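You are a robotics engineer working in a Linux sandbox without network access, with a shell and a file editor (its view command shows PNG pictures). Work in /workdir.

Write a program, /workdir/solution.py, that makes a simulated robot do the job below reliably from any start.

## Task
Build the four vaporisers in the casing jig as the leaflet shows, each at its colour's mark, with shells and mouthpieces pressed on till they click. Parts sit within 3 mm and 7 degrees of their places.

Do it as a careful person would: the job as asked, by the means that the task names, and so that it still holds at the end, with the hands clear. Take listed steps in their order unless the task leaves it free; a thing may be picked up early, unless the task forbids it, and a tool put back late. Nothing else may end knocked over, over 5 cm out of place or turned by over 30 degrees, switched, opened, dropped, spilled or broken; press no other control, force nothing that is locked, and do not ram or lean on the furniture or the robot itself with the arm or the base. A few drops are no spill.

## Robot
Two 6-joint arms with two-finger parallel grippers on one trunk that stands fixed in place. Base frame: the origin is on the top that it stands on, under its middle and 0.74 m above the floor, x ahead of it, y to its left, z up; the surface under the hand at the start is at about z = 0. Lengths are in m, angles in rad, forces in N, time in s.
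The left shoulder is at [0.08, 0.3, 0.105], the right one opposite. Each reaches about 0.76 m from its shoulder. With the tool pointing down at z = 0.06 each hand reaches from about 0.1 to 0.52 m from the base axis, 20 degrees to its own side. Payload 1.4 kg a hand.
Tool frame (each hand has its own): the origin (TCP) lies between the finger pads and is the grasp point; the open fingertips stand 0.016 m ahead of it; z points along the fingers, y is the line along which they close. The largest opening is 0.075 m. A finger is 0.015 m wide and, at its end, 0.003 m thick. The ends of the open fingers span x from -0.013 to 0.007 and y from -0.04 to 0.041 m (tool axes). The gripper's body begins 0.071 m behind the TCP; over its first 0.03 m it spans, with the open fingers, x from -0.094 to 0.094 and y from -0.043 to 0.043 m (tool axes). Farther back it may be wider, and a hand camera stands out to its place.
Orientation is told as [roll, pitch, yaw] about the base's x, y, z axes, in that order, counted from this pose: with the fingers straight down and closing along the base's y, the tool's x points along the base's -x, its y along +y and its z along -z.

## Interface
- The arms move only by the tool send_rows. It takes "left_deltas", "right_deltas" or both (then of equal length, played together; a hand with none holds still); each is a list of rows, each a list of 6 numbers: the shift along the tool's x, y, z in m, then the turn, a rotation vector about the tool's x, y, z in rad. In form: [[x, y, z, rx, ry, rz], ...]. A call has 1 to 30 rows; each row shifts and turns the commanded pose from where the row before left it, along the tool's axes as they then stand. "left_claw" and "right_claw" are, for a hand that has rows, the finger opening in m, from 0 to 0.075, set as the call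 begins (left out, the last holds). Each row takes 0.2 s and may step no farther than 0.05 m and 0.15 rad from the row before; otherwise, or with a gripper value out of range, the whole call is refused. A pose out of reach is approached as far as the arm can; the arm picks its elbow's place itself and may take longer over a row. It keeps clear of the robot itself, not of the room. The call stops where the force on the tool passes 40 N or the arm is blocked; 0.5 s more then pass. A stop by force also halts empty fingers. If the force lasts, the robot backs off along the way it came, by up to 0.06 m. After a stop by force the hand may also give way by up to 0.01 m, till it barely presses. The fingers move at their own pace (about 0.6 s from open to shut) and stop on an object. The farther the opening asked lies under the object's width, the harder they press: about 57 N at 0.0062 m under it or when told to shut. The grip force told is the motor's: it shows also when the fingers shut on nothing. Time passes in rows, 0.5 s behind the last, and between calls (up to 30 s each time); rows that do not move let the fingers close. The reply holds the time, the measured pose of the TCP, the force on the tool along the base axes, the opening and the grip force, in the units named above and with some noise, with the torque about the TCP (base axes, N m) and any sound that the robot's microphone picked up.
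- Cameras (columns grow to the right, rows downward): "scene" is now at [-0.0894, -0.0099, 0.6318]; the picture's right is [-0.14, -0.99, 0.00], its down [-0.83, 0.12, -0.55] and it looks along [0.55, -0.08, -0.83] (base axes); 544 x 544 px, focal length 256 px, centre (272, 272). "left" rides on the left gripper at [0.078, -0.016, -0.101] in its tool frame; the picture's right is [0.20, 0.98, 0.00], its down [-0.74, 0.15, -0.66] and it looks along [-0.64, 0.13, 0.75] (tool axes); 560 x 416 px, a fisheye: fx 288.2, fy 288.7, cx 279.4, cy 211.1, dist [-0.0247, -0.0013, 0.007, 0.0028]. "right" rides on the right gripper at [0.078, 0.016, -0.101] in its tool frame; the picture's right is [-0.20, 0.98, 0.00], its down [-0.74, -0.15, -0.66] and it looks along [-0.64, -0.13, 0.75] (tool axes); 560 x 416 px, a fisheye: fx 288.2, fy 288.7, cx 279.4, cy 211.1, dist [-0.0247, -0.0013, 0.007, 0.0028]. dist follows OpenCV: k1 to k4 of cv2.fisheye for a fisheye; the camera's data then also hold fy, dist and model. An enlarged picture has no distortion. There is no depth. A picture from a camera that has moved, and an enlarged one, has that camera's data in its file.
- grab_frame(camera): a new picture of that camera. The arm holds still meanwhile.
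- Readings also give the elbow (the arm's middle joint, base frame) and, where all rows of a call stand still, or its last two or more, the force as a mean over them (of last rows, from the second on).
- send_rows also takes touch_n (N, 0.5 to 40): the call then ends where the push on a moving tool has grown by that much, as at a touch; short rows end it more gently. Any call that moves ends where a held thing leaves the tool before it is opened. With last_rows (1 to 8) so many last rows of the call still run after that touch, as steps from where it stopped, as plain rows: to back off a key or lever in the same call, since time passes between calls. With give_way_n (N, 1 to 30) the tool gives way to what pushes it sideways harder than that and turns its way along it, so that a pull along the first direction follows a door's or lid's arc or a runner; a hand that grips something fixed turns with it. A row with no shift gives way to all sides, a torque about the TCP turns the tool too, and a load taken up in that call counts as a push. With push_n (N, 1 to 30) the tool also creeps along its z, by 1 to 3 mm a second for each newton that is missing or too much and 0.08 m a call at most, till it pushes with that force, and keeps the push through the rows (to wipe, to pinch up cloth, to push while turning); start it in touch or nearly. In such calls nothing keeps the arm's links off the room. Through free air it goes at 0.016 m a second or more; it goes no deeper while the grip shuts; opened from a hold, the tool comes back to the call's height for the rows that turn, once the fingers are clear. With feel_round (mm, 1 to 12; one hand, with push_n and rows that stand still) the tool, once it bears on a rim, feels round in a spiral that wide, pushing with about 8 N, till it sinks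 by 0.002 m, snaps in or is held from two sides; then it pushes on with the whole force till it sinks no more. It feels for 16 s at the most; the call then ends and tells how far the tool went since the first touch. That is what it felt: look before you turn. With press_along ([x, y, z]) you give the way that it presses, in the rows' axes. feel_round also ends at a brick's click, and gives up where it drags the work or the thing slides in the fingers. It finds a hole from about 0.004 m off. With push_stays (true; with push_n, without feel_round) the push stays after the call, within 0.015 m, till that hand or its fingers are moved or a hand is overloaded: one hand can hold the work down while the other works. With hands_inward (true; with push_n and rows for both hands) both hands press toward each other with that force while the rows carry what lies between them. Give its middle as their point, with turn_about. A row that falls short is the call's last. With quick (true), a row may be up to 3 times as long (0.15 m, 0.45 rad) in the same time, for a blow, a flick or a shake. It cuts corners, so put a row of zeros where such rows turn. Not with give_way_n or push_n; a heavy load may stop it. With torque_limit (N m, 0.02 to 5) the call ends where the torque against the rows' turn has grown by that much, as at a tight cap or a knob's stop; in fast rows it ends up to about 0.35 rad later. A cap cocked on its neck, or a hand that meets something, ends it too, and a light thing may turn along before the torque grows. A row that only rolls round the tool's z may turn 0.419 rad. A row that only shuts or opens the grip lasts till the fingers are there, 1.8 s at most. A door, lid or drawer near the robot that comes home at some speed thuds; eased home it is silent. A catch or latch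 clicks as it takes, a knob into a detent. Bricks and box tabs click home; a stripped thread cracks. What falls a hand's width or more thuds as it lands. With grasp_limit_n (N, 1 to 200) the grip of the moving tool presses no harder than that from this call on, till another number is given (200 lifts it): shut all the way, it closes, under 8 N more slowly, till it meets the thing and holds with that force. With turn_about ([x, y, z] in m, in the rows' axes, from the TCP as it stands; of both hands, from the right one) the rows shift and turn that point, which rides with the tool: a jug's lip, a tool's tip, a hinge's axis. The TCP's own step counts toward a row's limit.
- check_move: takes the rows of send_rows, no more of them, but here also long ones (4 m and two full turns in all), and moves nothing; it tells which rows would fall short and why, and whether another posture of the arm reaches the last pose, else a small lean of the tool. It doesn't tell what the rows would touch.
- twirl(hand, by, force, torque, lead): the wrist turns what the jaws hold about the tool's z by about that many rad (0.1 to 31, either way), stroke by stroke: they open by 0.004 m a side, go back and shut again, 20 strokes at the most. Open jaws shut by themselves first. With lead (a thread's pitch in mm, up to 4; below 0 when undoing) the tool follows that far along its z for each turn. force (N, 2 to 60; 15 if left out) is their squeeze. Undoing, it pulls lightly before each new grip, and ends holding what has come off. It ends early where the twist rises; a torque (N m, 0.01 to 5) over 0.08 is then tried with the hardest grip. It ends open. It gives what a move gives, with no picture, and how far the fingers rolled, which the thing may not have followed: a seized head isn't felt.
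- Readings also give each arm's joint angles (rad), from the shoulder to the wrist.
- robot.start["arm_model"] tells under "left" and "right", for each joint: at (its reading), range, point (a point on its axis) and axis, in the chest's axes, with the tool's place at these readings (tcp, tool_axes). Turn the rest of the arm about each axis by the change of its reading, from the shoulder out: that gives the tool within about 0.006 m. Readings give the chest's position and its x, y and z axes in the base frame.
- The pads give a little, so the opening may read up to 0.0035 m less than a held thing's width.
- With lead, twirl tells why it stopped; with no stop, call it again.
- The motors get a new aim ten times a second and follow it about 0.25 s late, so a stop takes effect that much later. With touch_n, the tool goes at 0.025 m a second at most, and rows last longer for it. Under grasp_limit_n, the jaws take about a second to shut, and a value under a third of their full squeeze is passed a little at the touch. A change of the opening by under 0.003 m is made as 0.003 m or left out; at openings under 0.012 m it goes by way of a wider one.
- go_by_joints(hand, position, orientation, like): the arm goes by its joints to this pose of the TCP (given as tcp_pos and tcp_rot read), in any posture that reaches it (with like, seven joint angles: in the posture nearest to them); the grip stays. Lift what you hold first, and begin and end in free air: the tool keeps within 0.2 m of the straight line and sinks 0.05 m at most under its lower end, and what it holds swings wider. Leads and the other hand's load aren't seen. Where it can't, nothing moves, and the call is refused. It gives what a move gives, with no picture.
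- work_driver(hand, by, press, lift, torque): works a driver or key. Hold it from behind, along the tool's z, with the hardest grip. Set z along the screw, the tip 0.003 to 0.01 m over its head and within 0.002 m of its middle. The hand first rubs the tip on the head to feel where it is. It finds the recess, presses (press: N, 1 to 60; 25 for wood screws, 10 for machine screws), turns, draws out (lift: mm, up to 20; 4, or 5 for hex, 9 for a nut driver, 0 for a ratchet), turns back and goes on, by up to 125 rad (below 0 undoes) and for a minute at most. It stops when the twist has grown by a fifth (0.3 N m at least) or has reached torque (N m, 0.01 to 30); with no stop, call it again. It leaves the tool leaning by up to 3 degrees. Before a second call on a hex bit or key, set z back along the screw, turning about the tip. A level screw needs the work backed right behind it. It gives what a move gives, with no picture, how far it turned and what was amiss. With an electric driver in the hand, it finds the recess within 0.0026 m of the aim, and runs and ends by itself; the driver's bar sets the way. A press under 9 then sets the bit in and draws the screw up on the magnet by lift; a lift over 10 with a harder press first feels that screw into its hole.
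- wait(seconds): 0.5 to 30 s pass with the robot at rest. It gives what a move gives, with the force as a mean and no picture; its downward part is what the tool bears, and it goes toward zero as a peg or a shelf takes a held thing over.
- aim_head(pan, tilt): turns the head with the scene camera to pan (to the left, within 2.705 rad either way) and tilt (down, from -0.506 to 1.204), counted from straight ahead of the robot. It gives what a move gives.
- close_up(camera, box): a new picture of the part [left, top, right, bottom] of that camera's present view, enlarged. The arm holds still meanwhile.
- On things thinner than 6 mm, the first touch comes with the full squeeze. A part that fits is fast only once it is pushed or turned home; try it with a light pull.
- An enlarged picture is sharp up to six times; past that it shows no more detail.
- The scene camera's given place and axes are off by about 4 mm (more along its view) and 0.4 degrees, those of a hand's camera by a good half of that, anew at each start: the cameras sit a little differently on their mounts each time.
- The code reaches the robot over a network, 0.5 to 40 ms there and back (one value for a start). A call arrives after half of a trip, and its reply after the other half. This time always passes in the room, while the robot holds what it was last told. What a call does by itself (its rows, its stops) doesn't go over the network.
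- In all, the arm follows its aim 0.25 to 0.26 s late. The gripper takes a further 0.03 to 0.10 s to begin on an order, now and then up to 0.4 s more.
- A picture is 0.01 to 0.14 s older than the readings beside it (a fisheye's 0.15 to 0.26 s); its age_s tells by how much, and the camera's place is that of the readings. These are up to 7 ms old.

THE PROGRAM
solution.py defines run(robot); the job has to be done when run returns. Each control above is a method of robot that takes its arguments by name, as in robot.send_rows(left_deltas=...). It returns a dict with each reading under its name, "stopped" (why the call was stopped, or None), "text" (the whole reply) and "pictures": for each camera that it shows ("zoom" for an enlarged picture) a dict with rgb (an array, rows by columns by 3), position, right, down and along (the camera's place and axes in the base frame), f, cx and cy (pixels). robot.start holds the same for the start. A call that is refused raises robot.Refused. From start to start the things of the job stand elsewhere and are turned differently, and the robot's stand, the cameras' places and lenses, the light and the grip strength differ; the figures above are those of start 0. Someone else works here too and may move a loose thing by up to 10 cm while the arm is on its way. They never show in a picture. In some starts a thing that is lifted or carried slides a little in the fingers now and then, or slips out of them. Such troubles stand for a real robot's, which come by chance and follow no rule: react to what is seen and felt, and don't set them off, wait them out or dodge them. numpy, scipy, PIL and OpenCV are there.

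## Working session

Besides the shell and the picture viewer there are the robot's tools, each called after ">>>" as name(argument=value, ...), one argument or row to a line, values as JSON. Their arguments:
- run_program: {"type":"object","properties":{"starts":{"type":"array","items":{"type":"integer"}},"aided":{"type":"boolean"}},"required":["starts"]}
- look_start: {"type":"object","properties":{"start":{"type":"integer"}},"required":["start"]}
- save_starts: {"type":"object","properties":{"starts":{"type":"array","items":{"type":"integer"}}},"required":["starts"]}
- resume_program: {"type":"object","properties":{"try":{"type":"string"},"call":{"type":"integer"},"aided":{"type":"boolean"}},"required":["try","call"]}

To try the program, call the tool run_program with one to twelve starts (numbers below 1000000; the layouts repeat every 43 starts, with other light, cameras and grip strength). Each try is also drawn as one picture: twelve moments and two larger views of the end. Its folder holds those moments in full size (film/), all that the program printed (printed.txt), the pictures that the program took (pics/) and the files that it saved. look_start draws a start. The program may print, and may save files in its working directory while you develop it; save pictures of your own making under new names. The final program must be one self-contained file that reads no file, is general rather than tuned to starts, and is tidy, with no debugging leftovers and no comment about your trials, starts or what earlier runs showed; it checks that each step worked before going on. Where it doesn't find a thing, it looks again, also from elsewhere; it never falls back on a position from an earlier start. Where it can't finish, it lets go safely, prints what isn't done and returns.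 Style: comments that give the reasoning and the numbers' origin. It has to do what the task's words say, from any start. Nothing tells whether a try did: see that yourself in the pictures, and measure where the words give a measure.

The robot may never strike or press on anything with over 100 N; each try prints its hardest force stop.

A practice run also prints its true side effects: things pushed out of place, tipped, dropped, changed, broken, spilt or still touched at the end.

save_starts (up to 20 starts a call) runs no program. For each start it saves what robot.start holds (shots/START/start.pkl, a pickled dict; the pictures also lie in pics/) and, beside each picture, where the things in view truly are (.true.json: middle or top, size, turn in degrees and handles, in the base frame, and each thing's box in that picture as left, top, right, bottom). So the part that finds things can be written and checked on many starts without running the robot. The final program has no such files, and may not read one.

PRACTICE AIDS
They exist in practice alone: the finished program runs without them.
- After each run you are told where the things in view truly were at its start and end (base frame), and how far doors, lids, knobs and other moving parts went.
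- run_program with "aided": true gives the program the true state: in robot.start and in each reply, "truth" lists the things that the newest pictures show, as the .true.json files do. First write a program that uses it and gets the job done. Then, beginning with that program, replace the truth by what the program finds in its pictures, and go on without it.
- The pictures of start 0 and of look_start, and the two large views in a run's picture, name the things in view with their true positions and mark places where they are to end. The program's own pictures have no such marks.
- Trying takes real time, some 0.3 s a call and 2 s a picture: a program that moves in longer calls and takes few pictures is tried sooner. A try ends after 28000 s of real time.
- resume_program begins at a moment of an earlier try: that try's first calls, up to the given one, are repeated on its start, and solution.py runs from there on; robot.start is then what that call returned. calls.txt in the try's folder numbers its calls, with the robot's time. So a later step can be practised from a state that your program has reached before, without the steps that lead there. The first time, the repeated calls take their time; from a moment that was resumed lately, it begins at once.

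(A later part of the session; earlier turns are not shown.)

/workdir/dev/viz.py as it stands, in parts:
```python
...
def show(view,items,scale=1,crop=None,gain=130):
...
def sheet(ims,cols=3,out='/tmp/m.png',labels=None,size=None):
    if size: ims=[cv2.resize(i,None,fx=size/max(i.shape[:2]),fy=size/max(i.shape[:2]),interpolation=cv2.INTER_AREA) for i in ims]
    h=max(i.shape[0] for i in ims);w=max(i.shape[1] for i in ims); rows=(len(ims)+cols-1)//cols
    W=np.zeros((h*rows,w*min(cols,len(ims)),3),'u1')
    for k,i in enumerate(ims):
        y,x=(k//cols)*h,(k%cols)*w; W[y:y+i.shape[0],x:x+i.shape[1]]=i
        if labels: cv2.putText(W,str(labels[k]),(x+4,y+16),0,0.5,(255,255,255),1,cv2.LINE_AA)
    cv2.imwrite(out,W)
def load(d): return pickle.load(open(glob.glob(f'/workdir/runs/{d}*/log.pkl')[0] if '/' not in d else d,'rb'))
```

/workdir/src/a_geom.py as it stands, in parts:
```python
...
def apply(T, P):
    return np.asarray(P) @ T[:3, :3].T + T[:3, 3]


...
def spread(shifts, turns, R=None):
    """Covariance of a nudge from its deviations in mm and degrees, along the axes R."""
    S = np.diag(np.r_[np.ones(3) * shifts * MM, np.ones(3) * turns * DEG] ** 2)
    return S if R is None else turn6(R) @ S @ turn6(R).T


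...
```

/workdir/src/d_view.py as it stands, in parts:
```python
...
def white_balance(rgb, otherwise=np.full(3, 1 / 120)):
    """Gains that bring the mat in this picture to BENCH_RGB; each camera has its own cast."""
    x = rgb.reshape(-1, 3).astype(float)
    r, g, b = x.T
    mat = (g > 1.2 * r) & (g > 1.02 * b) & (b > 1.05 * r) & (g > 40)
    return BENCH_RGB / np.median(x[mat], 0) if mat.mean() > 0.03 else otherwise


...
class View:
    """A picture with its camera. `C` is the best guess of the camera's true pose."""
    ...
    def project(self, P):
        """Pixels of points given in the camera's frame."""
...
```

```bash
cd /workdir && cat src/h_bench.py src/i_job.py; cat dev/cfg.py dev/stub.py dev/fits.py dev/viz.py
```

```text
from g_plan import *  # DEV


# ---------------------------------------------------------------------------
# The bench: what stands where, as the cameras last saw it.
# ---------------------------------------------------------------------------
class Nest:
    """A place in the jig, and the parts built in it so far."""

    def __init__(self, jig, k, colour):
        self.T, self.colour, self.parts = jig.T @ shift((k - 1.5) * PITCH * MM, 0, PLATE * MM), colour, []

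    def seat(self, kind):
        return self.T @ shift(z=kind.level)


class Bench:
    def __init__(self, robot):
        self.robot, self.rng = robot, np.random.default_rng(0)
        self.arms = [Arm(robot, hand) for hand in ("left", "right")]
        self.parts, self.nests = new_parts(), []
        self.jig, self.furniture = None, []
        self.base = [Thing("pole", POLE_FOOT, shift(5 * MM))] + [
            Thing("plate", ARM_PLATE, shift(*arm.read_foot[:2, 3])) for arm in self.arms]
        self.out = None  # the arm that is not parked

    def things(self, without=None):
        """All that stands on the bench."""
        held = [arm.held for arm in self.arms]
        return [t for t in self.base + self.furniture + self.parts
                if t.T is not None and t is not without and t not in held]

    def loose(self):
        built = [part for nest in self.nests for part in nest.parts]
        return [part for part in self.parts if part not in built]

    def space(self, arm):
        # As long as a part is missing, one as tall as a core may stand anywhere out of sight.
        floor = 0.0
        return Space(arm, self.arms[arm is self.arms[0]], self.things(), floor)

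    # -- Getting about ----------------------------------------------------------

    def travel(self, arm, Q, opening=None):
        """Takes an arm to a posture through free air, after parking the other."""
        if self.out not in (None, arm):
            self.park()
        self.out = arm
        load = (arm.held.shape, arm.in_hand) if arm.held else None
        width = arm.read("gripper_width") if opening is None else max(opening, arm.opening)
        arm.follow(self.space(arm).route(arm.posture, Q, width, load, self.rng), opening)

    def go(self, arm, T, opening=None):
        Q = joints_for(arm.foot, T)
        if np.isnan(Q).any():
            raise Trouble(f"the {arm.hand} arm is too short")
        self.travel(arm, Q, opening)

    def park(self):
        if self.out:
            self.travel(self.out, PARKED)
            self.out = None

    def unfold(self):
        """From the start, both hands go straight up and back; nothing has been seen yet."""
        for arm in self.arms:
            arm.learn_mount()
            Q = np.linspace(arm.posture, PARKED, 40)
            arm.follow(self.space(arm).timed(Q, np.full(len(Q), FAR)), 40 * MM)

    # -- The scene camera -------------------------------------------------------

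    def overview(self, pan=0.0, tilt=1.05):
        """One sharp picture of the bench, put together from enlarged tiles; None without a jig in it."""
        self.robot.aim_head(pan=pan, tilt=tilt)
        frame = self.robot.grab_frame(camera="scene")["pictures"]["scene"]
        gains = white_balance(frame["rgb"][200:350, 200:350])
        coarse = View(frame, gains)
        jig = self.jig.T if self.jig else find_jig(coarse)
        if jig is None:
            return None
        corners = [(x, jig[1, 3] + y, 0) for x in (-0.05, 0.62) for y in (-0.5, 0.42)]
        uv = np.clip(coarse.pixels(np.array(corners)), 0, coarse.size - 1)
        low, high = uv.min(0) - (0, 12), uv.max(0)
        f = 1000  # gives about 1.3 px per mm at the bench
        zoom, tile = f / frame["f"], coarse.size[0] * frame["f"] / f
        centre = (np.array([frame["cx"], frame["cy"]]) - low) * zoom
        size = tuple(int(n) for n in (high - low) * zoom)
        image, tiles = np.zeros((size[1], size[0], 3), np.uint8), [frame]
        counts = np.ceil((high - low) / (0.98 * tile)).astype(int)
        for u, v in itertools.product(*(np.linspace(a, max(a, b - tile), n) for a, b, n in zip(low, high, counts))):
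            u, v = np.clip((u, v), 0, coarse.size - tile)
            box = [float(x) for x in (u, v, u + tile, v + tile)]
            tiles.append(self.robot.close_up(camera="scene", box=box)["pictures"]["zoom"])
        for picture in tiles:
            k = f / picture["f"]
            M = np.c_[k * np.eye(2), centre - 0.5 - k * (np.array([picture["cx"], picture["cy"]]) - 0.5)]
            cv2.warpAffine(picture["rgb"], M, size, image, cv2.INTER_LINEAR, cv2.BORDER_TRANSPARENT)
        view = View(dict(frame, rgb=image, f=f, cx=centre[0], cy=centre[1]), gains)
        # The jig lies level on the bench, which tells how the camera truly sits.
        prior = spread([6, 6, 12], 0.4, view.C[:3, :3]) + spread(0, [0, 0, 3])
        fit = locate(view, JIG, jig, prior, [p for p in self.parts if p.T is not None], 8 * MM)
        dev.say("jig support", fit.support)  # DEV
        if fit.support < 0.4:
            return None
        if self.jig is None:
            P, ray = fit.world[:3, 3], fit.world[:3, 3] - view.C[:3, 3]
            self.jig = Thing("jig", JIG, pose(rz(np.arctan2(fit.world[1, 0], fit.world[0, 0])), P - ray * P[2] / ray[2]))
            self.nests = [Nest(self.jig, k, colour) for k, colour in enumerate(COLOURS)]
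        view.C = self.jig.T @ inv(fit.T)
        return view

    def furnish(self, view):
        """Rack, leaflet and the next station's lid are sought where the station's plan has them,
        counted from the jig; the walls belong to the bench that the jig is screwed to."""
        self.furniture = [self.jig]
        for name, shape, place, play in (("rack", RACK, (0, 0.114), 15), ("leaflet", LEAFLET, (0, 0.218), 15),
                                         ("lid", LID, (-0.42, 0.045), 8)):
            fit = locate(view, shape, self.jig.T @ shift(*place), spread([play, play, 0.5], [0.1, 0.1, 3]), slack=2 * play * MM)
            dev.say(name, fit.support, dev.six(gap(self.jig.T @ shift(*place), fit.world)))  # DEV
            self.furniture.append(Thing(name, shape, fit.world))
        for size, place in (((100, 1400), (0.572, 0)), ((2000, 100), (0, 0.462)), ((420, 420), (-0.7, 0.18))):
            height = 900 if 100 in size else 150
            self.furniture.append(Thing("wall", Shape([block(MIXED, 0, height, *size)], spacing=1), self.jig.T @ shift(*place)))

    def zone(self, P):
        """Whether a part of this job can be at P: between lid and wall, and not behind the leaflet."""
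        x, y, _ = apply(inv(self.jig.T), P)
        return -0.37 < x < 0.52 and y < (0.225 if abs(x) < 0.21 else 0.4) and P[0] > -0.08

    def robot_screens(self):
        """The parked robot as it hides the bench from a camera."""
        screens = [self.base[0]]
        for arm in self.arms:
            screens.append(Thing("foot", ARM_FOOT, shift(*arm.read_foot[:2, 3])))
            screens.append(Thing("upper arm", UPPER_ARM, link_frames(arm.foot, arm.posture)[1]))
        return screens

    def search(self, view, distance, screens=()):
        flat = self.furniture[:3] + self.base[1:]
        search = Search(view, flat, self.robot_screens() + list(screens), self.zone, distance)
        found = search.run([p for p in self.parts if p.T is None], [p for p in self.parts if p.T is not None])
        for part in found:
            leaning = part.kind is CORE and part.T[2, 2] < 0.9
            part.doubt = spread([2.5, 2.5, 3 if leaning else 0.7], [4, 4, 5] if leaning else [1, 1, 5])
            dev.say("found", part.name, (part.middle * 1e3).round(), "tilt", round(np.arccos(part.T[2, 2]) / DEG))  # DEV
        return found

    def survey(self):
        """Looks at the whole bench anew."""
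        self.park()
        views = (self.overview(*aim) for aim in ((0, 1.05), (-0.3, 0.95), (0.3, 0.95)))
        view = next((view for view in views if view is not None), None)
        if view is None:
            raise Trouble("the jig is not to be seen")
        self.furnish(view)
        for part in self.loose():
            part.T = None
        self.search(view, 0.75)
        dev.scene(view, self.parts)  # DEV

    # -- The hand cameras -------------------------------------------------------

    def calibrate(self, arm):
        """Shows the arm the jig from the postures that teach it most."""
        space = self.space(arm)
        space.floor = 0.085
        choices = np.vstack([space.vantages(self.jig.T[:3, 3], (0.2, far), self.rng)[:40] for far in (0.27, 0.4)])
        good, mounted = 0, 0
        for _ in range(10):
            def worth(Q):
                read = arm.as_read(Q)
                slopes = arm.slopes(lambda errors: inv(arm.camera(errors, read)) @ self.jig.T)
                far = norm(arm.camera(None, read)[:3, 3] - self.jig.T[:3, 3]) / 0.25
                return (np.linalg.slogdet(slopes @ arm.doubt @ slopes.T + arm.REST * far ** 2)[1] - 12 * np.log(far)
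                        - 2 * norm((Q - arm.posture) * Space.REACH))
            if good == 5 or len(choices) == 0:
                break
            best = np.argmax([worth(Q) for Q in choices])
            self.travel(arm, choices[best], (40 * MM, 14 * MM)[min(mounted, 1)])
            choices = np.delete(choices, best, 0)
            if mounted < 2:
                mounted += arm.learn_mount()
            view = arm.look(apply(self.jig.T, JIG.corners) if good else None, 20 * MM)
            before = arm.camera()  # DEV
            fit = arm.find(view, JIG, self.jig.T, np.zeros((6, 6)), self.things(self.jig), trust=0.55)
            dev.fit(view, fit, "calibrate")  # DEV
            dev.say("   surprise %.1f" % fit.surprise, dev.six(gap(before, arm.camera())), "left", dev.six(gap(self.jig.T, fit.world)))  # DEV
            good += fit.support > 0.55 and fit.surprise < 5
        dev.say(arm.hand, dev.six(arm.errors[:6]), arm.errors[6:16] / DEG, dev.six(arm.errors[16:]))  # DEV
        if good < 3:
            raise Trouble(f"the {arm.hand} hand's camera does not find the jig")
from h_bench import *  # DEV


def carried(doubt, lever):
    """The covariance of a pose, for a point that is fixed to it at `lever`."""
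    A = np.eye(6)
    A[:3, 3:] = -skew(lever)
    return A @ doubt @ A.T


class Job(Bench):
    def near(self, part, reach=0.12):
        return [t for t in self.things(part) if t.shape.radius < 0.2 and norm(t.middle - part.middle) < t.shape.radius + reach]

    def sight(self, arm, part):
        """Where this arm will meet a loose part."""
        view = arm.look(apply(part.T, part.shape.corners), 16 * MM)
        guesses = [part.T] if part.kind.symmetric else [part.T, part.T @ pose(rz(np.pi))]
        fits = [arm.find(view, part.shape, T, part.doubt, self.near(part), trust=2) for T in guesses]
        k = np.argmax([f.sharpness for f in fits])
        fit = arm.find(view, part.shape, guesses[k], part.doubt, self.near(part))
        dev.fit(view, fit, part.name)  # DEV
        dev.say("   sharp", [round(f.sharpness, 2) for f in fits], "surprise %.1f" % fit.surprise, dev.six(gap(guesses[k], fit.world)))  # DEV
        if fit.support < 0.55:
            raise Trouble(f"the {part.name} is not where it was")
        part.T, part.doubt = fit.world, fit.doubt + spread(1, 0.5)
        return k == 0

    def feel_load(self, arm, view, doubt, others=()):
        """Measures how the held part sits in the fingers; doubt is in the tool's axes, about the TCP."""
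        part, M = arm.held, inv(arm.mount)
        R = turn6(M[:3, :3])
        prior = R @ carried(doubt, arm.in_hand[:3, 3]) @ R.T
        back = inv(view.C)
        others = [(t.shape, back @ t.T) for t in list(others) + arm.screens()[:1]]
        fit = Fit(view, part.shape, M @ arm.in_hand, prior, others, 4 * MM)
        dev.say("   in hand", dev.six(gap(arm.in_hand, arm.mount @ fit.T)), "sd", dev.six(np.sqrt(np.diag(R.T @ np.linalg.inv(fit.info + np.linalg.inv(prior)) @ R))))  # DEV
        if fit.support > 0.5:
            arm.in_hand = arm.mount @ fit.T
        return fit

    def take(self, move):
        arm, part = move.arm, move.part
        self.go(arm, part.T @ move.G @ shift(z=-BACK), move.opening)
        for _ in range(3):
            if not self.sight(arm, part):
                return False
            tool = part.T @ move.G
            off = gap(arm.tool, tool @ shift(z=-BACK))
            if norm(off[:3]) < 6 * MM and norm(off[3:]) < 8 * DEG:
                break
            arm.line(tool @ shift(z=-BACK), rest=1)
        arm.line(tool @ shift(z=-0.8 * BACK), tool @ shift(z=-2 * MM), step=8 * MM)
        arm.settle(tool, 0.6 * MM)
        in_hand = inv(arm.tool) @ part.T
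        dev.say("   closing", dev.six(gap(inv(move.G), in_hand)), arm.force)  # DEV
        arm.stay(opening=0.0)
        dev.say("   width", arm.read("gripper_width") / MM, move.width / MM, arm.read("grasp_force"), arm.force)  # DEV
        # The jaws have centred the part and squared it up between them.
        off = gap(inv(move.G) @ shift(z=move.height), in_hand @ shift(z=move.height)) * [1, 0, 1, 0, 1, 0]
        arm.held, arm.in_hand = part, nudge(inv(move.G) @ shift(z=move.height), off) @ shift(z=-move.height)
        arm.line(shift(z=LIFT) @ arm.tool, step=8 * MM, rest=1)
        view = arm.look(apply(arm.tool @ arm.in_hand, part.shape.corners), 8 * MM)
        fit = self.feel_load(arm, view, spread([1.5, 0.8, 1.5], [1.5, 3, 1.5]))
        dev.fit(view, fit, "held")  # DEV
        return True

    def let_go(self, move):
        arm = move.arm
        arm.stay(opening=move.release)
        move.part.T = arm.tool @ arm.in_hand
        arm.held = None
        arm.line(arm.tool @ shift(z=-BACK), step=8 * MM, rest=1)

    def set_down(self, move):
        arm, part = move.arm, move.part
        self.go(arm, shift(z=LIFT) @ move.target @ inv(arm.in_hand))
        view = arm.look(apply(arm.tool @ arm.in_hand, part.shape.corners), 8 * MM)
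        fit = self.feel_load(arm, view, spread([1.5, 0.5, 1.5], [1, 3, 1]))
        dev.fit(view, fit, "held")  # DEV
        tool = move.target @ inv(arm.in_hand)
        arm.line(shift(z=4 * MM) @ tool, step=8 * MM)
        why = arm.line(shift(z=-5 * MM) @ tool, step=1.2 * MM, touch_n=3.5)
        dev.say("   down", why, dev.six(gap(tool, arm.tool)), arm.force)  # DEV
        self.let_go(move)
        part.T, part.doubt = move.rest, spread([2.5, 2.5, 0.7], [1, 1, 4])

    def build_in(self, move, nest):
        arm, part, kind = move.arm, move.part, move.part.kind
        rise = kind.entry - kind.level
        self.go(arm, shift(z=rise + 14 * MM) @ move.target @ inv(arm.in_hand))
        others = self.things(self.jig)
        top = shift(z=rise) @ move.target
        view = arm.look(np.vstack([apply(arm.tool @ arm.in_hand, part.shape.corners), nest.T[:3, 3]]), 55 * MM)
        held = self.feel_load(arm, view, spread([1.5, 0.5, 1.5], [1, 3, 1]), others)
        fit = arm.find(view, JIG, self.jig.T, np.zeros((6, 6)), others)
        dev.fit(view, [held, fit], "jig")  # DEV
        dev.say("   jig", dev.six(gap(self.jig.T, fit.world)), "sd", dev.six(np.sqrt(np.diag(fit.doubt))))  # DEV
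        local = fit.world @ inv(self.jig.T)
        base = next((p for p in nest.parts[::-1] if p.kind in (CAP, SHELL)), self.jig)
        base_T = local @ base.T
        doubt = carried(fit.doubt, base_T[:3, 3] - fit.world[:3, 3]) + (base is not self.jig) * spread([0.6, 0.6, 0.5], [0.8, 0.8, 1.5])
        seat = local @ move.target
        for height in (5, 3.5):
            arm.line(shift(z=rise + height * MM) @ seat @ inv(arm.in_hand), step=6 * MM, rest=1)
            view = arm.look(np.vstack([apply(arm.tool @ arm.in_hand, part.shape.corners), apply(top, part.shape.corners[part.shape.corners[:, 2] < MM]),
                                       *([apply(base.T, base.shape.corners)] if kind is SHELL else [])]), 18 * MM)
            held = self.feel_load(arm, view, spread([0.5, 0.3, 0.5], [0.5, 1, 0.5]), others)
            around = [Thing(t.name, t.shape, local @ t.T) for t in self.things(base)]
            fit = locate(view, base.shape, base_T, doubt + spread(0.5, 0.15), around + arm.screens())
            dev.fit(view, [held, fit], "aim")  # DEV
            dev.say("   base", dev.six(gap(base_T, fit.world)))  # DEV
            if fit.support > 0.5:
                base_T = fit.world
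            seat = base_T @ inv(base.T) @ move.target
            dev.say("   off", dev.six(gap(seat, arm.tool @ arm.in_hand)))  # DEV
        tool = seat @ inv(arm.in_hand)
        arm.line(shift(z=rise + 1.5 * MM) @ tool)
        arm.settle(shift(z=rise + 1.5 * MM) @ tool, 0.5 * MM)
        height, free = rise + 1.5 * MM, arm.force
        goal = shift(z=height) @ tool
        lead = gap(arm.reading, arm.aim)
        limit = {CAP: 10, CORE: 10, SEAL: 15}.get(kind, 30)
        while height > -25 * MM:
            height -= 6 * MM if kind is SHELL and 16 * MM < height < 58 * MM else 2 * MM
            why = arm.send(between(arm.aim, nudge(arm.reading_for(shift(z=height) @ tool), lead), 3 * MM))
            dev.say("   h %.0f" % (height / MM), dev.six(gap(seat, arm.tool @ arm.in_hand)), (arm.force - free).round(), arm.read("gripper_width"))  # DEV
            if why or (arm.force - free)[2] > limit:
                break
        arm.send(between(arm.aim, nudge(arm.reading, lead), 3 * MM))
        dev.say("   eased", dev.six(gap(seat, arm.tool @ arm.in_hand)), (arm.force - free).round())  # DEV
        self.let_go(move)
        view = arm.look(apply(seat, part.shape.corners), 18 * MM)
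        fit = locate(view, part.shape, seat, spread([1, 1, 3], 2), self.things(part) + arm.screens(), 5 * MM)
        dev.fit(view, fit, "built")  # DEV
        dev.say("   built", dev.six(gap(seat, fit.world)))  # DEV
        part.T = move.target
        nest.parts.append(part)

    def next_move(self, kind, nests):
        options = []
        for nest in nests if kind.coloured else nests[:1]:
            for part in self.loose():
                if part.kind is kind and part.T is not None and part.paint in (nest.colour, WHITE):
                    move = Planner(self.arms, self.things(), part).to_seat(nest.seat(kind), kind.entry - kind.level + 14 * MM)
                    options.append((move.cost + 0.3 * (move.arm is not self.out), move, nest))
        return min(options, key=lambda option: option[0])[1:]

    def work(self):
        self.unfold()
        self.survey()
        for arm in self.arms:
            self.calibrate(arm)
        for step, kind in enumerate(STEPS):
            while nests := [nest for nest in dev.choose(self) if len(nest.parts) == step]:
                move, nest = self.next_move(kind, nests)
                if np.isinf(move.cost):
                    raise Trouble(f"no grip on the {move.part.name}")
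                dev.say("MOVE", move.part.name, move.arm.hand, "cost %.1f width %.0f height %.0f lean %.0f" % (move.cost, move.width / MM, move.height / MM, np.arccos(-move.G[2, 2]) / DEG), "final" if move.final else "via")  # DEV
                if self.take(move):
                    self.build_in(move, nest) if move.final else self.set_down(move)
        self.park()


def run(robot):
    dev.begin(robot)  # DEV
    job = Job(robot)
    try:
        job.work()
    except Trouble as trouble:
        dev.say("TROUBLE", trouble)  # DEV
        print(trouble)
NESTS={0:[0],2:[2],10:[3],11:[0]}
import sys; sys.path.insert(0,'/workdir/src')
from i_job import run
import sys,glob; sys.path.insert(0,'/workdir/dev')
from viz import sheet,cv2
# fits.py run start n1 n2 ... [-c cols] [-s size]
a=sys.argv[1:]; cols=4; size=400
if '-c' in a: i=a.index('-c'); cols=int(a[i+1]); del a[i:i+2]
if '-s' in a: i=a.index('-s'); size=int(a[i+1]); del a[i:i+2]
d=f'/workdir/runs/{int(a[0]):03d}_start{a[1]}'; ims=[]
for t in a[2:]:
    if ':' in t: s,t=t.split(':'); d=f'/workdir/runs/{int(a[0]):03d}_start{s}'
    lo,hi=(t.split('-')*2)[:2] if '-' not in t else t.split('-')
    ims+=[cv2.imread(f'{d}/fits/{k:03d}.jpg') for k in range(int(lo),int(hi)+1)]
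sheet([i for i in ims if i is not None],cols,size=size)
import sys; sys.path.insert(0,'/workdir/src')
from e_find import *
import pickle,glob,time
np.set_printoptions(precision=4,suppress=True,linewidth=200)
def show(view,items,scale=1,crop=None,gain=130):
    im=np.clip(view.image*gain,0,255).astype('u1')[...,::-1]
    im=cv2.resize(im,None,fx=scale,fy=scale,interpolation=cv2.INTER_CUBIC)
    for it in items:
        o=it if isinstance(it,Outline) else Outline(view,it[0],it[1],it[2] if len(it)>2 else (),most=600,creases=True)
        for (u,v),sg in zip(o.uv,o.sign):
            cv2.circle(im,(int((u+.5)*scale*16-8),int((v+.5)*scale*16-8)),12,(255,0,255) if sg else (255,255,0),-1,cv2.LINE_AA,4)
    if crop is not None: im=im[int(crop[1]*scale):int(crop[3]*scale),int(crop[0]*scale):int(crop[2]*scale)]
    return np.ascontiguousarray(im)
def sheet(ims,cols=3,out='/tmp/m.png',labels=None,size=None):
    if size: ims=[cv2.resize(i,None,fx=size/max(i.shape[:2]),fy=size/max(i.shape[:2]),interpolation=cv2.INTER_AREA) for i in ims]
    h=max(i.shape[0] for i in ims);w=max(i.shape[1] for i in ims); rows=(len(ims)+cols-1)//cols
    W=np.zeros((h*rows,w*min(cols,len(ims)),3),'u1')
    for k,i in enumerate(ims):
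        y,x=(k//cols)*h,(k%cols)*w; W[y:y+i.shape[0],x:x+i.shape[1]]=i
        if labels: cv2.putText(W,str(labels[k]),(x+4,y+16),0,0.5,(255,255,255),1,cv2.LINE_AA)
    cv2.imwrite(out,W)
def load(d): return pickle.load(open(glob.glob(f'/workdir/runs/{d}*/log.pkl')[0] if '/' not in d else d,'rb'))
```

```bash
cd /workdir && ls runs | tr '\n' ' '; ls runs/009_start0 runs/009_start0/pics | head -80; du -sh runs shots; df -h /workdir | tail -1
```

```text
001_start0 003_start0 004_start0 004_start1 004_start10 004_start11 004_start12 004_start13 004_start14 004_start2 004_start3 004_start5 004_start6 004_start7 005_start0 006_start0 006_start10 006_start11 006_start6 007_start0 007_start1 007_start2 007_start3 008_start0 008_start10 008_start11 008_start6 009_start0 009_start10 009_start11 009_start2 runs/009_start0:
calls.txt
dev.txt
film
film.png
fits
pics
printed.txt
solution.py

runs/009_start0/pics:
000_left.json
000_left.png
000_right.json
000_right.png
000_scene.json
000_scene.png
001_zoom.json
001_zoom.png
003_zoom.json
003_zoom.png
007_scene.json
007_scene.png
008_zoom.json
008_zoom.png
009_zoom.json
009_zoom.png
010_zoom.json
010_zoom.png
011_zoom.json
011_zoom.png
012_zoom.json
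012_zoom.png
013_zoom.json
013_zoom.png
014_zoom.json
014_zoom.png
015_zoom.json
015_zoom.png
018_zoom.json
018_zoom.png
019_left.json
019_left.png
021_zoom.json
021_zoom.png
022_zoom.json
022_zoom.png
026_zoom.json
026_zoom.png
028_zoom.json
028_zoom.png
031_zoom.json
031_zoom.png
035_zoom.json
035_zoom.png
036_right.json
036_right.png
039_zoom.json
039_zoom.png
040_zoom.json
040_zoom.png
043_zoom.json
043_zoom.png
045_zoom.json
045_zoom.png
048_zoom.json
048_zoom.png
052_zoom.json
052_zoom.png
060_zoom.json
060_zoom.png
063_zoom.json
063_zoom.png
065_zoom.json
065_zoom.png
067_zoom.json
067_zoom.png
084_zoom.json
084_zoom.png
088_zoom.json
1.1G	runs
65M	shots
/dev/vda        252G  2.9G   79G   4% /
```

View /workdir/start0/pics/000_scene.png

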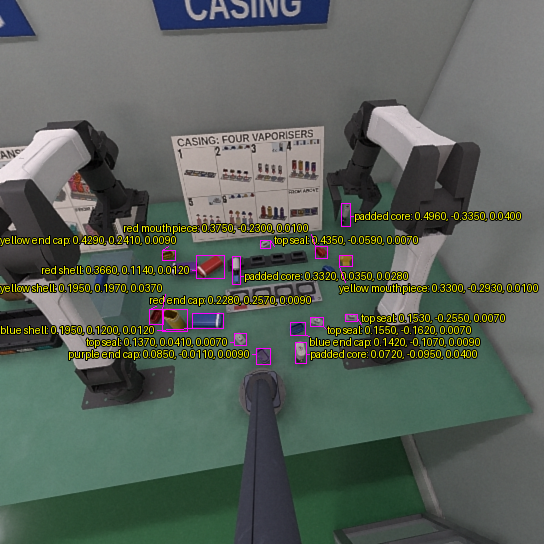

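```bash
cd /workdir && head -30 runs/009_start0/calls.txt | cut -c1-150; grep -n "MOVE\|#" runs/009_start0/dev.txt | cut -c1-120 | sed -n 14,60p
```

```text
1 0.1 s close_up
2 3.2 s send_rows
3 3.2 s close_up
4 6.2 s send_rows
5 7.3 s aim_head
6 7.3 s grab_frame
7 7.5 s close_up
8 7.5 s close_up
9 7.5 s close_up
10 7.5 s close_up
11 7.6 s close_up
12 7.6 s close_up
13 7.6 s close_up
14 7.6 s close_up
15 27.1 s send_rows
16 27.1 s close_up
17 27.3 s grab_frame
18 31.0 s send_rows
19 31.0 s close_up
20 31.1 s close_up
21 38.6 s send_rows
22 39.5 s send_rows
23 39.5 s close_up
24 42.3 s send_rows
25 42.3 s close_up
26 49.6 s send_rows
27 49.6 s close_up
28 54.9 s send_rows
29 58.4 s send_rows
30 58.4 s close_up
44:  64  119    #14 calibrate sup 1.00 n 259
46:  71  127    #15 calibrate sup 0.88 n 324
48:  74  132    #16 calibrate sup 0.99 n 300
50:  80  140    #17 calibrate sup 0.87 n 339
53:  80  143 MOVE red end cap left cost 0.9 width 20 height 13 lean 8 final
54:  91  154    #18 red end cap sup 0.93 n 75
59:  97  163    #19 held sup 0.73 n 61
61: 100  170    #20 jig sup 0.83 n 66 sup 0.85 n 167
64: 102  174    #21 aim sup 0.88 n 61 sup 0.82 n 169
68: 103  177    #22 aim sup 0.87 n 62 sup 0.82 n 169
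80: 115  195    #23 built sup 1.00 n 12
82: 115  198 MOVE core right cost 0.0 width 18 height 57 lean 8 final
83: 125  209    #24 core sup 0.92 n 88
88: 130  216    #25 held sup 0.60 n 71
90: 134  223    #26 jig sup 0.58 n 80 sup 0.85 n 363
93: 135  227    #27 aim sup 0.58 n 70 sup 0.00 n 0
97: 136  230    #28 aim sup 0.53 n 70 sup 0.00 n 0
106: 146  246    #29 built sup 0.05 n 60
108: 146  248 MOVE red shell left cost 2.0 width 38 height 36 lean 52 final
109: 155  258    #30 red shell sup 0.86 n 192
114: 161  266    #31 held sup 0.78 n 188
116: 166  277    #32 jig sup 0.55 n 186 sup 0.89 n 231
119: 167  280    #33 aim sup 0.55 n 186 sup 0.00 n 0
123: 168  283    #34 aim sup 0.56 n 187 sup 0.00 n 0
166: 201  338    #35 built sup 0.13 n 157
168: 201  345 MOVE top seal left cost 3.2 width 9 height 10 lean 0 final
171: 217  359    #36 top seal sup 1.00 n 98
174: 218  362    #37 top seal sup 1.00 n 97
185: 224  367    #38 held sup 0.22 n 64
188: 229  373    #39 jig sup 0.09 n 66 sup 0.75 n 207
192: 230  375    #40 aim sup 0.00 n 62 sup 0.00 n 124
197: 231  377    #41 aim sup 0.03 n 62 sup 0.02 n 123
241: 248  392    #42 built sup 0.10 n 59
```

```bash
cd /workdir && python3 dev/fits.py 9 0 18-35 -c 6 -s 330
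```

```text
(no output)
```

View /tmp/m.png

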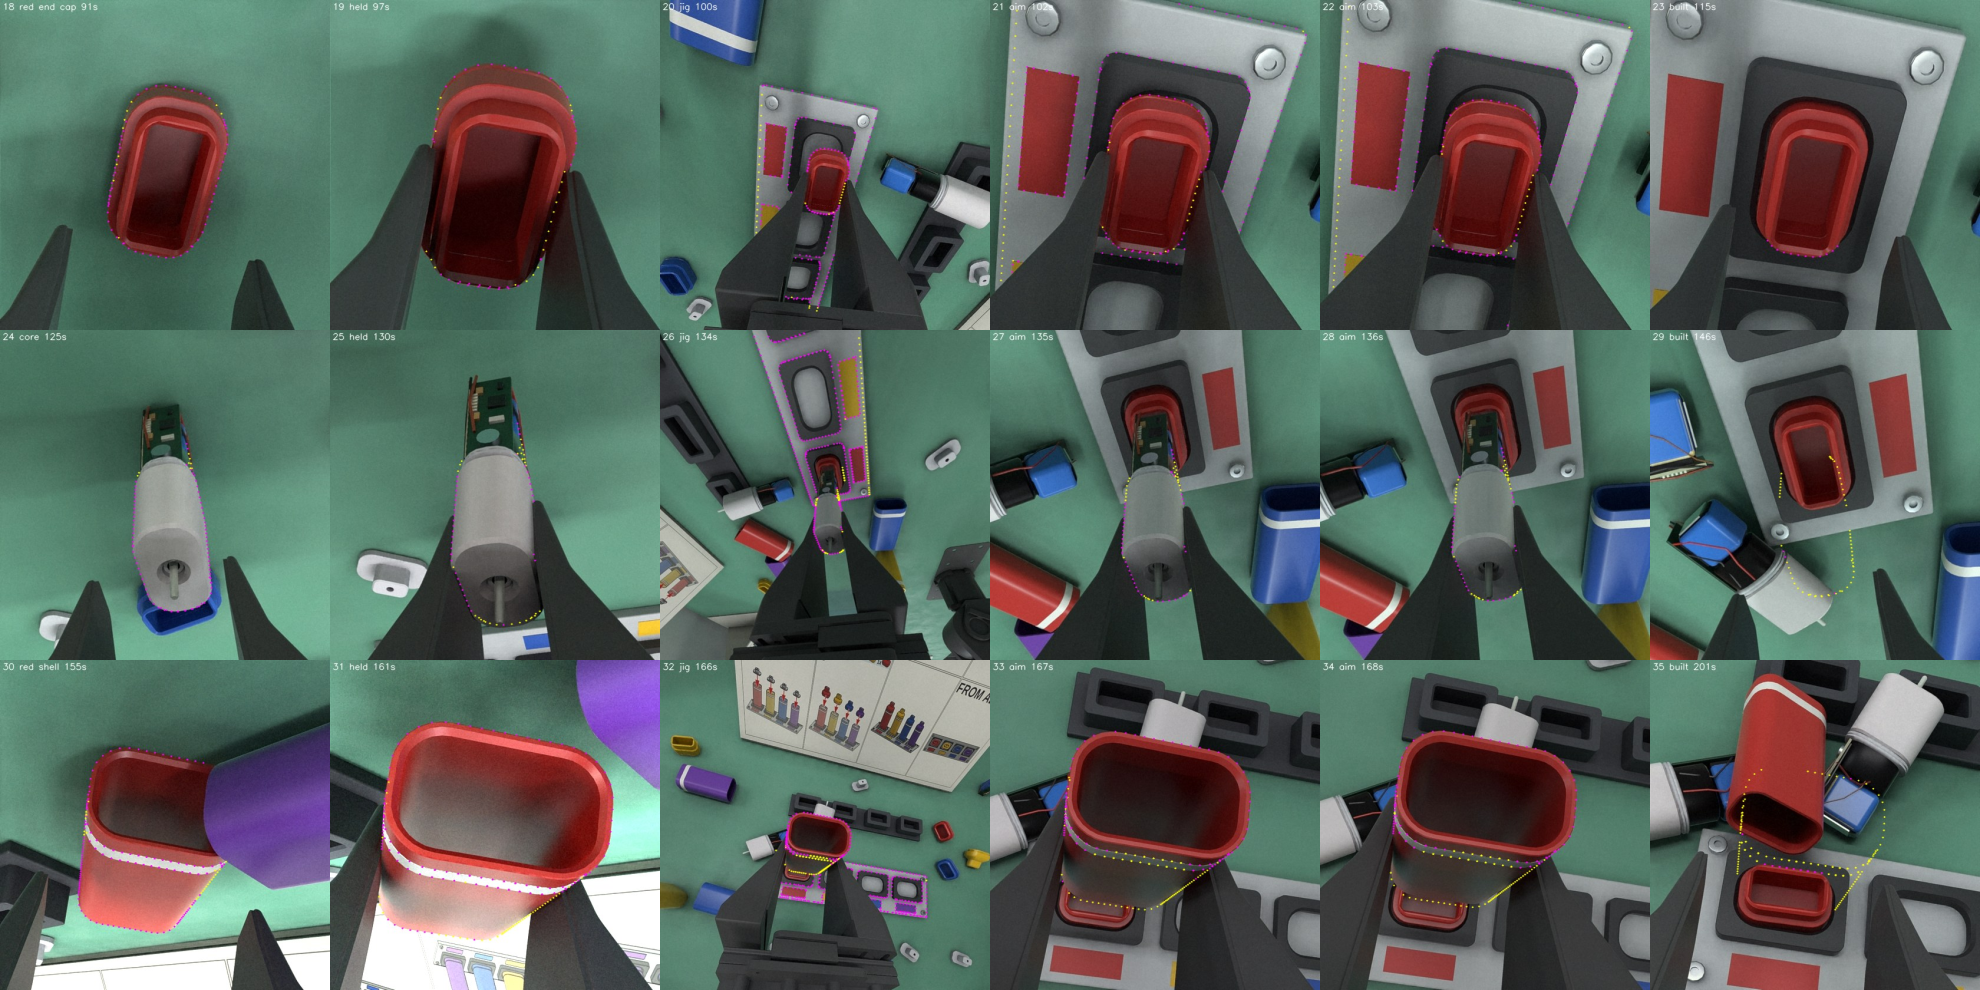

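```bash
cd /workdir && cat dev/partfit.py dev/shapefit.py dev/mkobs.py; python3 - <<'E'
import pickle,glob
for s in range(4):
    L=pickle.load(open(f'runs/007_start{s}/log.pkl','rb'))
    print(s,len(L),type(L[0]))
    print([ (i,e.get('tag')) for i,e in enumerate(L) if isinstance(e,dict) and 'core' in str(e.get('tag'))][:40] if isinstance(L[0],dict) else L[0][:2])
E
```

```text
import sys; sys.path.insert(0,'/workdir/dev')
from shapefit import *
from models import *
obs=pickle.load(open('/tmp/obs.pkl','rb')); LL={}
for o in obs:
    L=LL.setdefault(o['run'],None) or load(o['run']); LL[o['run']]=L; p=L[o['i']]
    v=View(p,white_balance(p['rgb']))
    if o['col']:   # recolour trick: keep own colour
        pass
    o['view']=v
import shapefit
def run(kind,names,its=4):
    O=[o for o in obs if o['kind']==kind]
    if O[0]['col']:
        # map every colour to RED by swapping the key in Outline
        class F2(Fit): pass
    cols={id(o['view']):o['col'] for o in O}
    p=refine_shape(MAKE[kind],PAR[kind],names,O,its,cols=cols)
    ims=[]
    for o in O:
        S=MAKE[kind](p,o['col']) if o['col'] else MAKE[kind](p)
        u=o['view'].project(apply(o['T'],S.corners)); c=(u.min(0)+u.max(0))/2; r=np.ptp(u,axis=0).max()/2+12
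        ims.append(show(o['view'],[(S,o['T'])],2,np.clip(np.r_[c-r,c+r],0,560),gain=170))
    return p,ims
if __name__=='__main__':
    ims=[]
    for k,n in (('cap','r h cb sl sw sr c H'),('seal','r t bl bw br H c hole'),('mouthpiece','r sl sw sr c z1 z2 z3 nl nw nr H nc tl tw'),('shell','r b0 b1 H')):
        PAR['seal'].setdefault('hole',3.4)
        p,i=run(k,n.split()); ims+=i[:4]
    sheet(ims,4,size=430)
from viz import *
from scipy.spatial import cKDTree
def refine_shape(make,p,names,obs,iters=3,prior=None,eps=0.2,sig=3.0,cols={}):
    """obs: list of dict(view,T,prior,guess,others). ICP on the parameters, poses eliminated."""
    p=dict(p); p0=dict(p)
    for it in range(iters):
        made={}
        H=np.eye(len(names))/sig**2; g=np.array([(p0[n]-p[n]) for n in names])/sig**2; sup=[];rms=[]
        for o in obs:
            v=o['view']; oth=o.get('others',()); c=cols.get(id(v)); a=(c,) if c else ()
            if c not in made: made[c]=make(p,*a),[make({**p,n:p[n]+eps},*a) for n in names]
            S,Ss=made[c]
            F=Fit(v,S,o.get('guess',o['T']),o['prior'],oth,slack=0.8*MM,start=o['T'],most=500); o['T']=F.T; o['F']=F
            if F.count<20: continue
            sup.append(F.support); O=F.outline; O.move(F.T); P=apply(F.T,O.points); sc=v.f[0]/np.linalg.norm(P,axis=1).mean()
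            sl=np.stack([((v.project(P+1e-5*e)-O.uv)*O.normal).sum(1) for e in np.eye(3)],1)/1e-5
            J=np.hstack([sl,np.cross(P-F.T[:3,3],sl)]); K=[]
            for S2 in Ss:
                O2=Outline(v,S2,F.T,oth,most=5000)
                w=6.
                f=lambda o_:np.c_[o_.uv,w*o_.normal*o_.sign[:,None]*sc*MM,o_.key*100]
                d,i=cKDTree(f(O2)).query(f(O)); k=((O2.uv[i]-O.uv)*O2.normal[i]).sum(1)*np.sign((O2.normal[i]*O.normal).sum(1))/eps
                K.append(np.where(np.abs(k)<2.5*sc*MM,k,0))
            K=np.array(K).T
            off,st=O.search(int(max(3,0.9*MM*sc))); wt=ramp(st,0.3,0.6)/(1+(off/max(1,0.4*MM*sc))**2)**2*min(1,40/len(off))/(0.35**2+(0.1*MM*sc)**2)
            rms.append(np.sqrt((wt*off**2).sum()/wt.sum())/sc/MM)
            B=np.linalg.inv(o['prior']); A=(J.T*wt)@J+B; Cc=(J.T*wt)@K
            gj=(J.T*wt)@off+B@gap(F.T,o.get('guess',F.T))
            H+=(K.T*wt)@K-Cc.T@np.linalg.solve(A,Cc); g+=(K.T*wt)@off-Cc.T@np.linalg.solve(A,gj)
        d=np.linalg.solve(H,g); sd=np.sqrt(np.diag(np.linalg.inv(H)))
        for n,x in zip(names,d): p[n]+=float(np.clip(x,-1.5,1.5))
        print('support',np.round(np.mean(sup),3),'rms mm',np.round(np.mean(rms),3),len(sup))
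    print({n:(round(p[n],2),round(float(s),2)) for n,s in zip(names,sd)})
    return p
import sys; sys.path.insert(0,'/workdir/dev')
from viz import *
from models import *
CN={v:k for k,v in COLOURS.items()}
def shape_of(name):
    w=name.split(); k=w[-1]
    return k,(MAKE[k](PAR[k],CN[w[0]]) if w[0] in CN else MAKE[k](PAR[k])),CN.get(w[0])
obs=[];ims=[];lab=[]
for run in ('007_start0','007_start1','007_start2','007_start3','005_start0'):
    L=load(run); truth={}
    for p in L:
        for o in p['truth'] or []: truth[tuple(o['centre'])]=o
    for i,p in enumerate(L):
        if p['tag'].startswith('scene') or 'frame' in p['tag'] or 'leaflet' in p['tag']: continue
        v=View(p,white_balance(p['rgb']))
        for c,o in truth.items():
            u=v.pixels(np.array(c)); d=norm(np.array(c)-v.C[:3,3])
            if not v.inside(u,110) or d>0.27 or apply(inv(v.C),c)[2]<0: continue
            k,S,col=shape_of(o['name']); t=o['tilt']*DEG; best=None
            Rs=[rz(o['yaw']*DEG+f)@M for f in (0,) for M in ([np.eye(3)] if t<0.1 else [rx(t),rx(-t)]+([ry(t)] if k=='core' else []))]
            for R in Rs:
                T=inv(v.C)@pose(R,np.array(c)-R@S.centre)
                F=Fit(v,S,T,spread(12,3),slack=14*MM)
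                if F.count>40 and (best is None or F.support>best[0].support): best=(F,T,R)
            if best and best[0].support>0.3:
                F,T,R=best
                obs.append(dict(kind=k,col=col,run=run,i=i,T=F.T,guess=T,prior=spread(12,3),support=F.support,truth=o,R=R))
                pass
pickle.dump(obs,open('/tmp/obs.pkl','wb'))
for k in MAKE: print(k,np.round([o['support'] for o in obs if o['kind']==k],2))
0 21 <class 'dict'>
[(8, 'right:padded core'), (9, 'right:padded core'), (10, 'right:padded core'), (11, 'right:padded core'), (14, 'left:padded core'), (15, 'left:padded core'), (17, 'left:padded core')]
1 25 <class 'dict'>
[(11, 'right:padded core'), (12, 'right:padded core'), (14, 'right:padded core'), (15, 'right:padded core'), (20, 'left:padded core'), (21, 'left:padded core'), (22, 'left:padded core'), (23, 'left:padded core'), (24, 'left:padded core')]
2 21 <class 'dict'>
[(10, 'right:padded core'), (14, 'left:padded core'), (15, 'left:padded core'), (17, 'left:padded core')]
3 19 <class 'dict'>
[(10, 'right:padded core'), (11, 'right:padded core'), (12, 'right:padded core'), (16, 'left:padded core'), (17, 'left:padded core')]
```

```bash
cd /workdir && python3 - <<'E'
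import sys; sys.path.insert(0,'dev')
from viz import *
ims=[];lab=[]
for s in range(4):
    L=load(f'007_start{s}')
    for i,e in enumerate(L):
        if 'core' in e['tag']:
            ims.append(np.ascontiguousarray(np.clip(e['rgb']*white_balance(e['rgb'])*150,0,255).astype('u1')[...,::-1])); lab.append(f'{s}:{i}')
sheet(ims,7,labels=lab,size=280)
E
```

```text
(no output)
```

View /tmp/m.png

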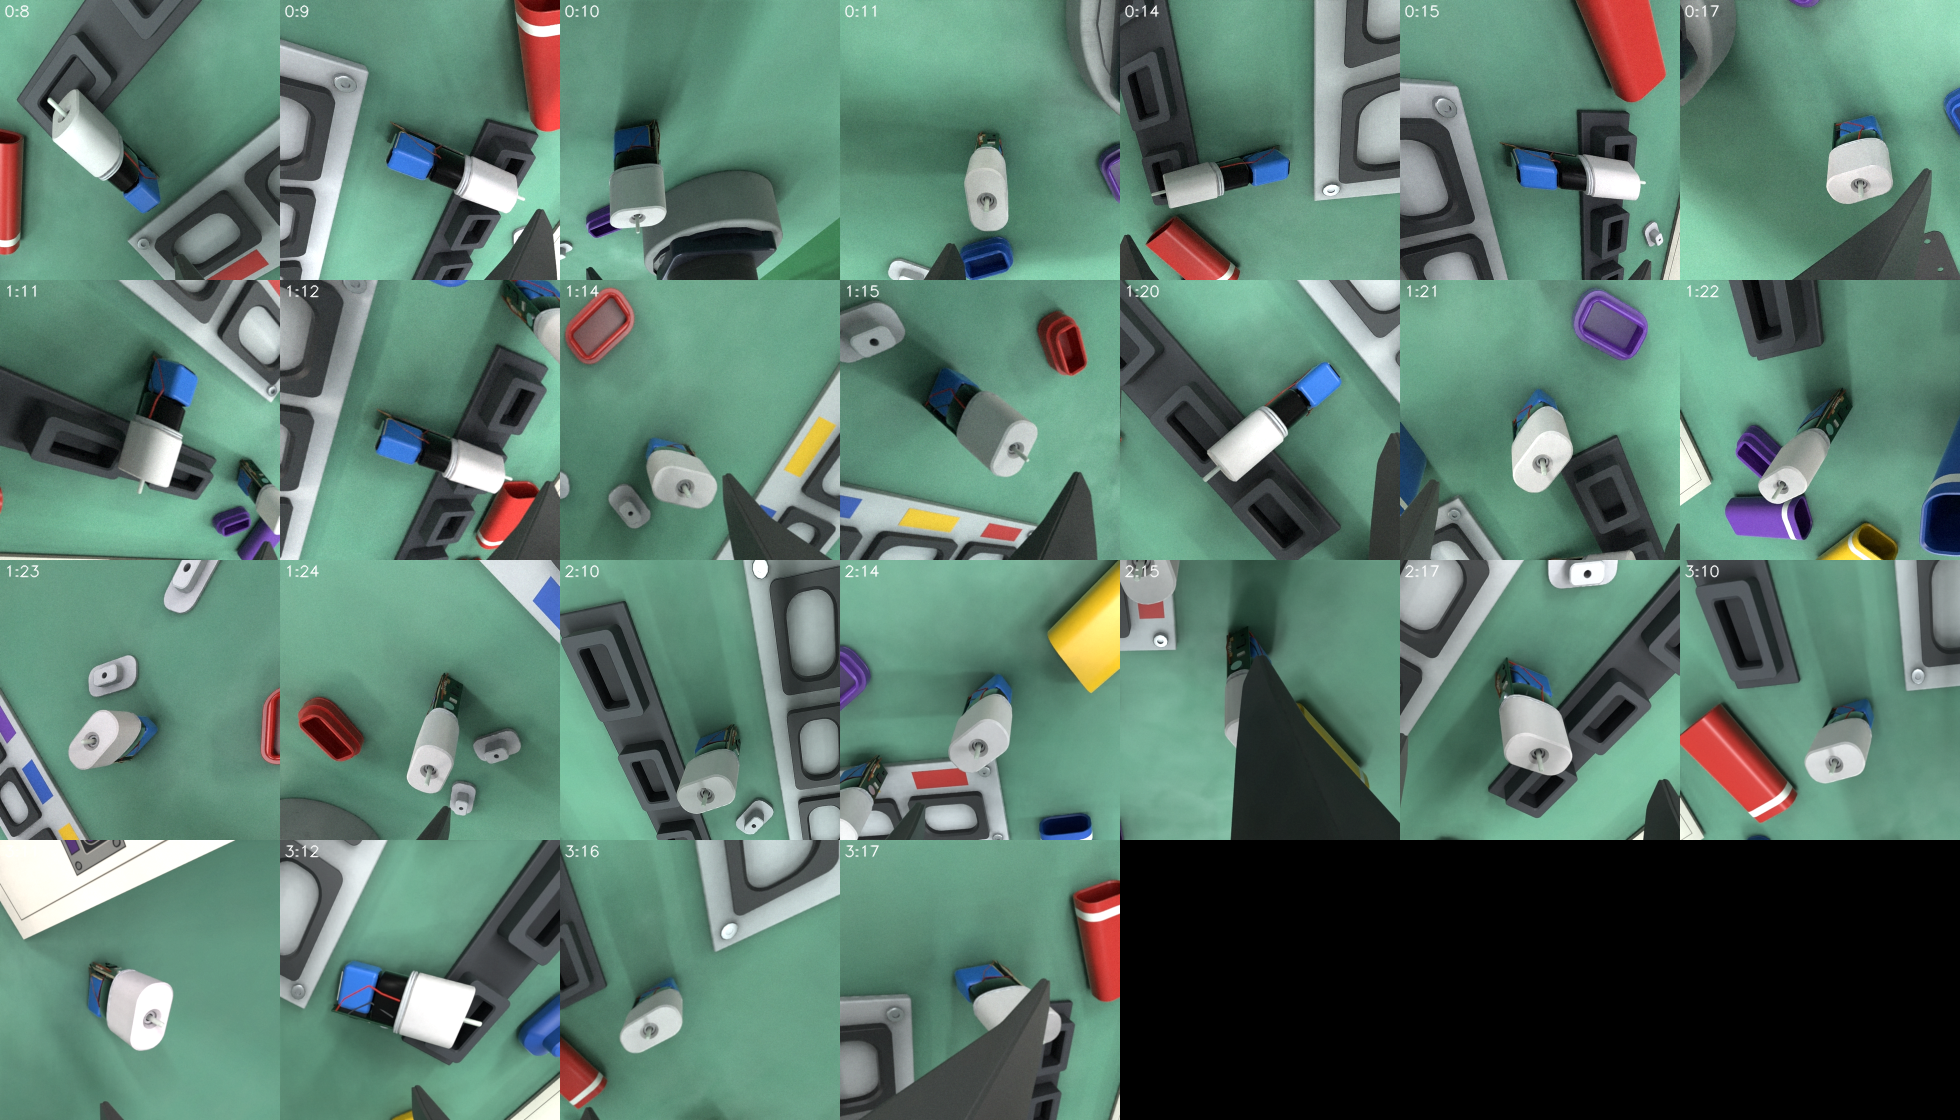

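```bash
cd /workdir && ls /tmp/obs.pkl && python3 - <<'E'
import sys; sys.path.insert(0,'dev')
from viz import *
obs=[o for o in pickle.load(open('/tmp/obs.pkl','rb')) if o['kind']=='core']
print([(o['run'][-1],o['i'],round(o['support'],2),o['truth']['tilt']) for o in obs])
S=CORE.shapes[WHITE]; ims=[];lab=[]
for o in obs:
    if o['truth']['tilt']<30: continue
    p=load(o['run'])[o['i']]; v=View(p,white_balance(p['rgb']))
    F=Fit(v,S,o['T'],spread(5,3),slack=3*MM)
    u=v.project(apply(F.T,S.corners)); c=(u.min(0)+u.max(0))/2; r=np.ptp(u,axis=0).max()/2+12
    v.image=v.image**0.7
    ims.append(show(v,[(S,F.T)],3,np.clip(np.r_[c-r,c+r],0,560),gain=170)); lab.append(f"{o['run'][-1]}:{o['i']}")
sheet(ims[:8],4,labels=lab,size=500)
E
```

```text
/tmp/obs.pkl
[('0', 8, 0.82, 67), ('0', 9, 0.62, 67), ('0', 10, 0.67, 0), ('0', 11, 0.91, 0), ('0', 14, 0.8, 67), ('0', 15, 0.75, 67), ('0', 17, 0.87, 0), ('1', 11, 0.33, 66), ('1', 12, 0.59, 66), ('1', 14, 0.81, 0), ('1', 15, 0.65, 0), ('1', 20, 0.78, 66), ('1', 21, 0.86, 0), ('1', 22, 0.59, 0), ('1', 23, 0.83, 0), ('1', 24, 0.82, 0), ('2', 14, 0.79, 0), ('2', 17, 0.78, 0), ('3', 10, 0.83, 0), ('3', 11, 0.78, 0), ('3', 12, 0.63, 68), ('3', 16, 0.77, 0), ('3', 17, 0.47, 0), ('0', 16, 0.66, 67), ('0', 28, 0.81, 0), ('0', 30, 0.76, 0)]
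```

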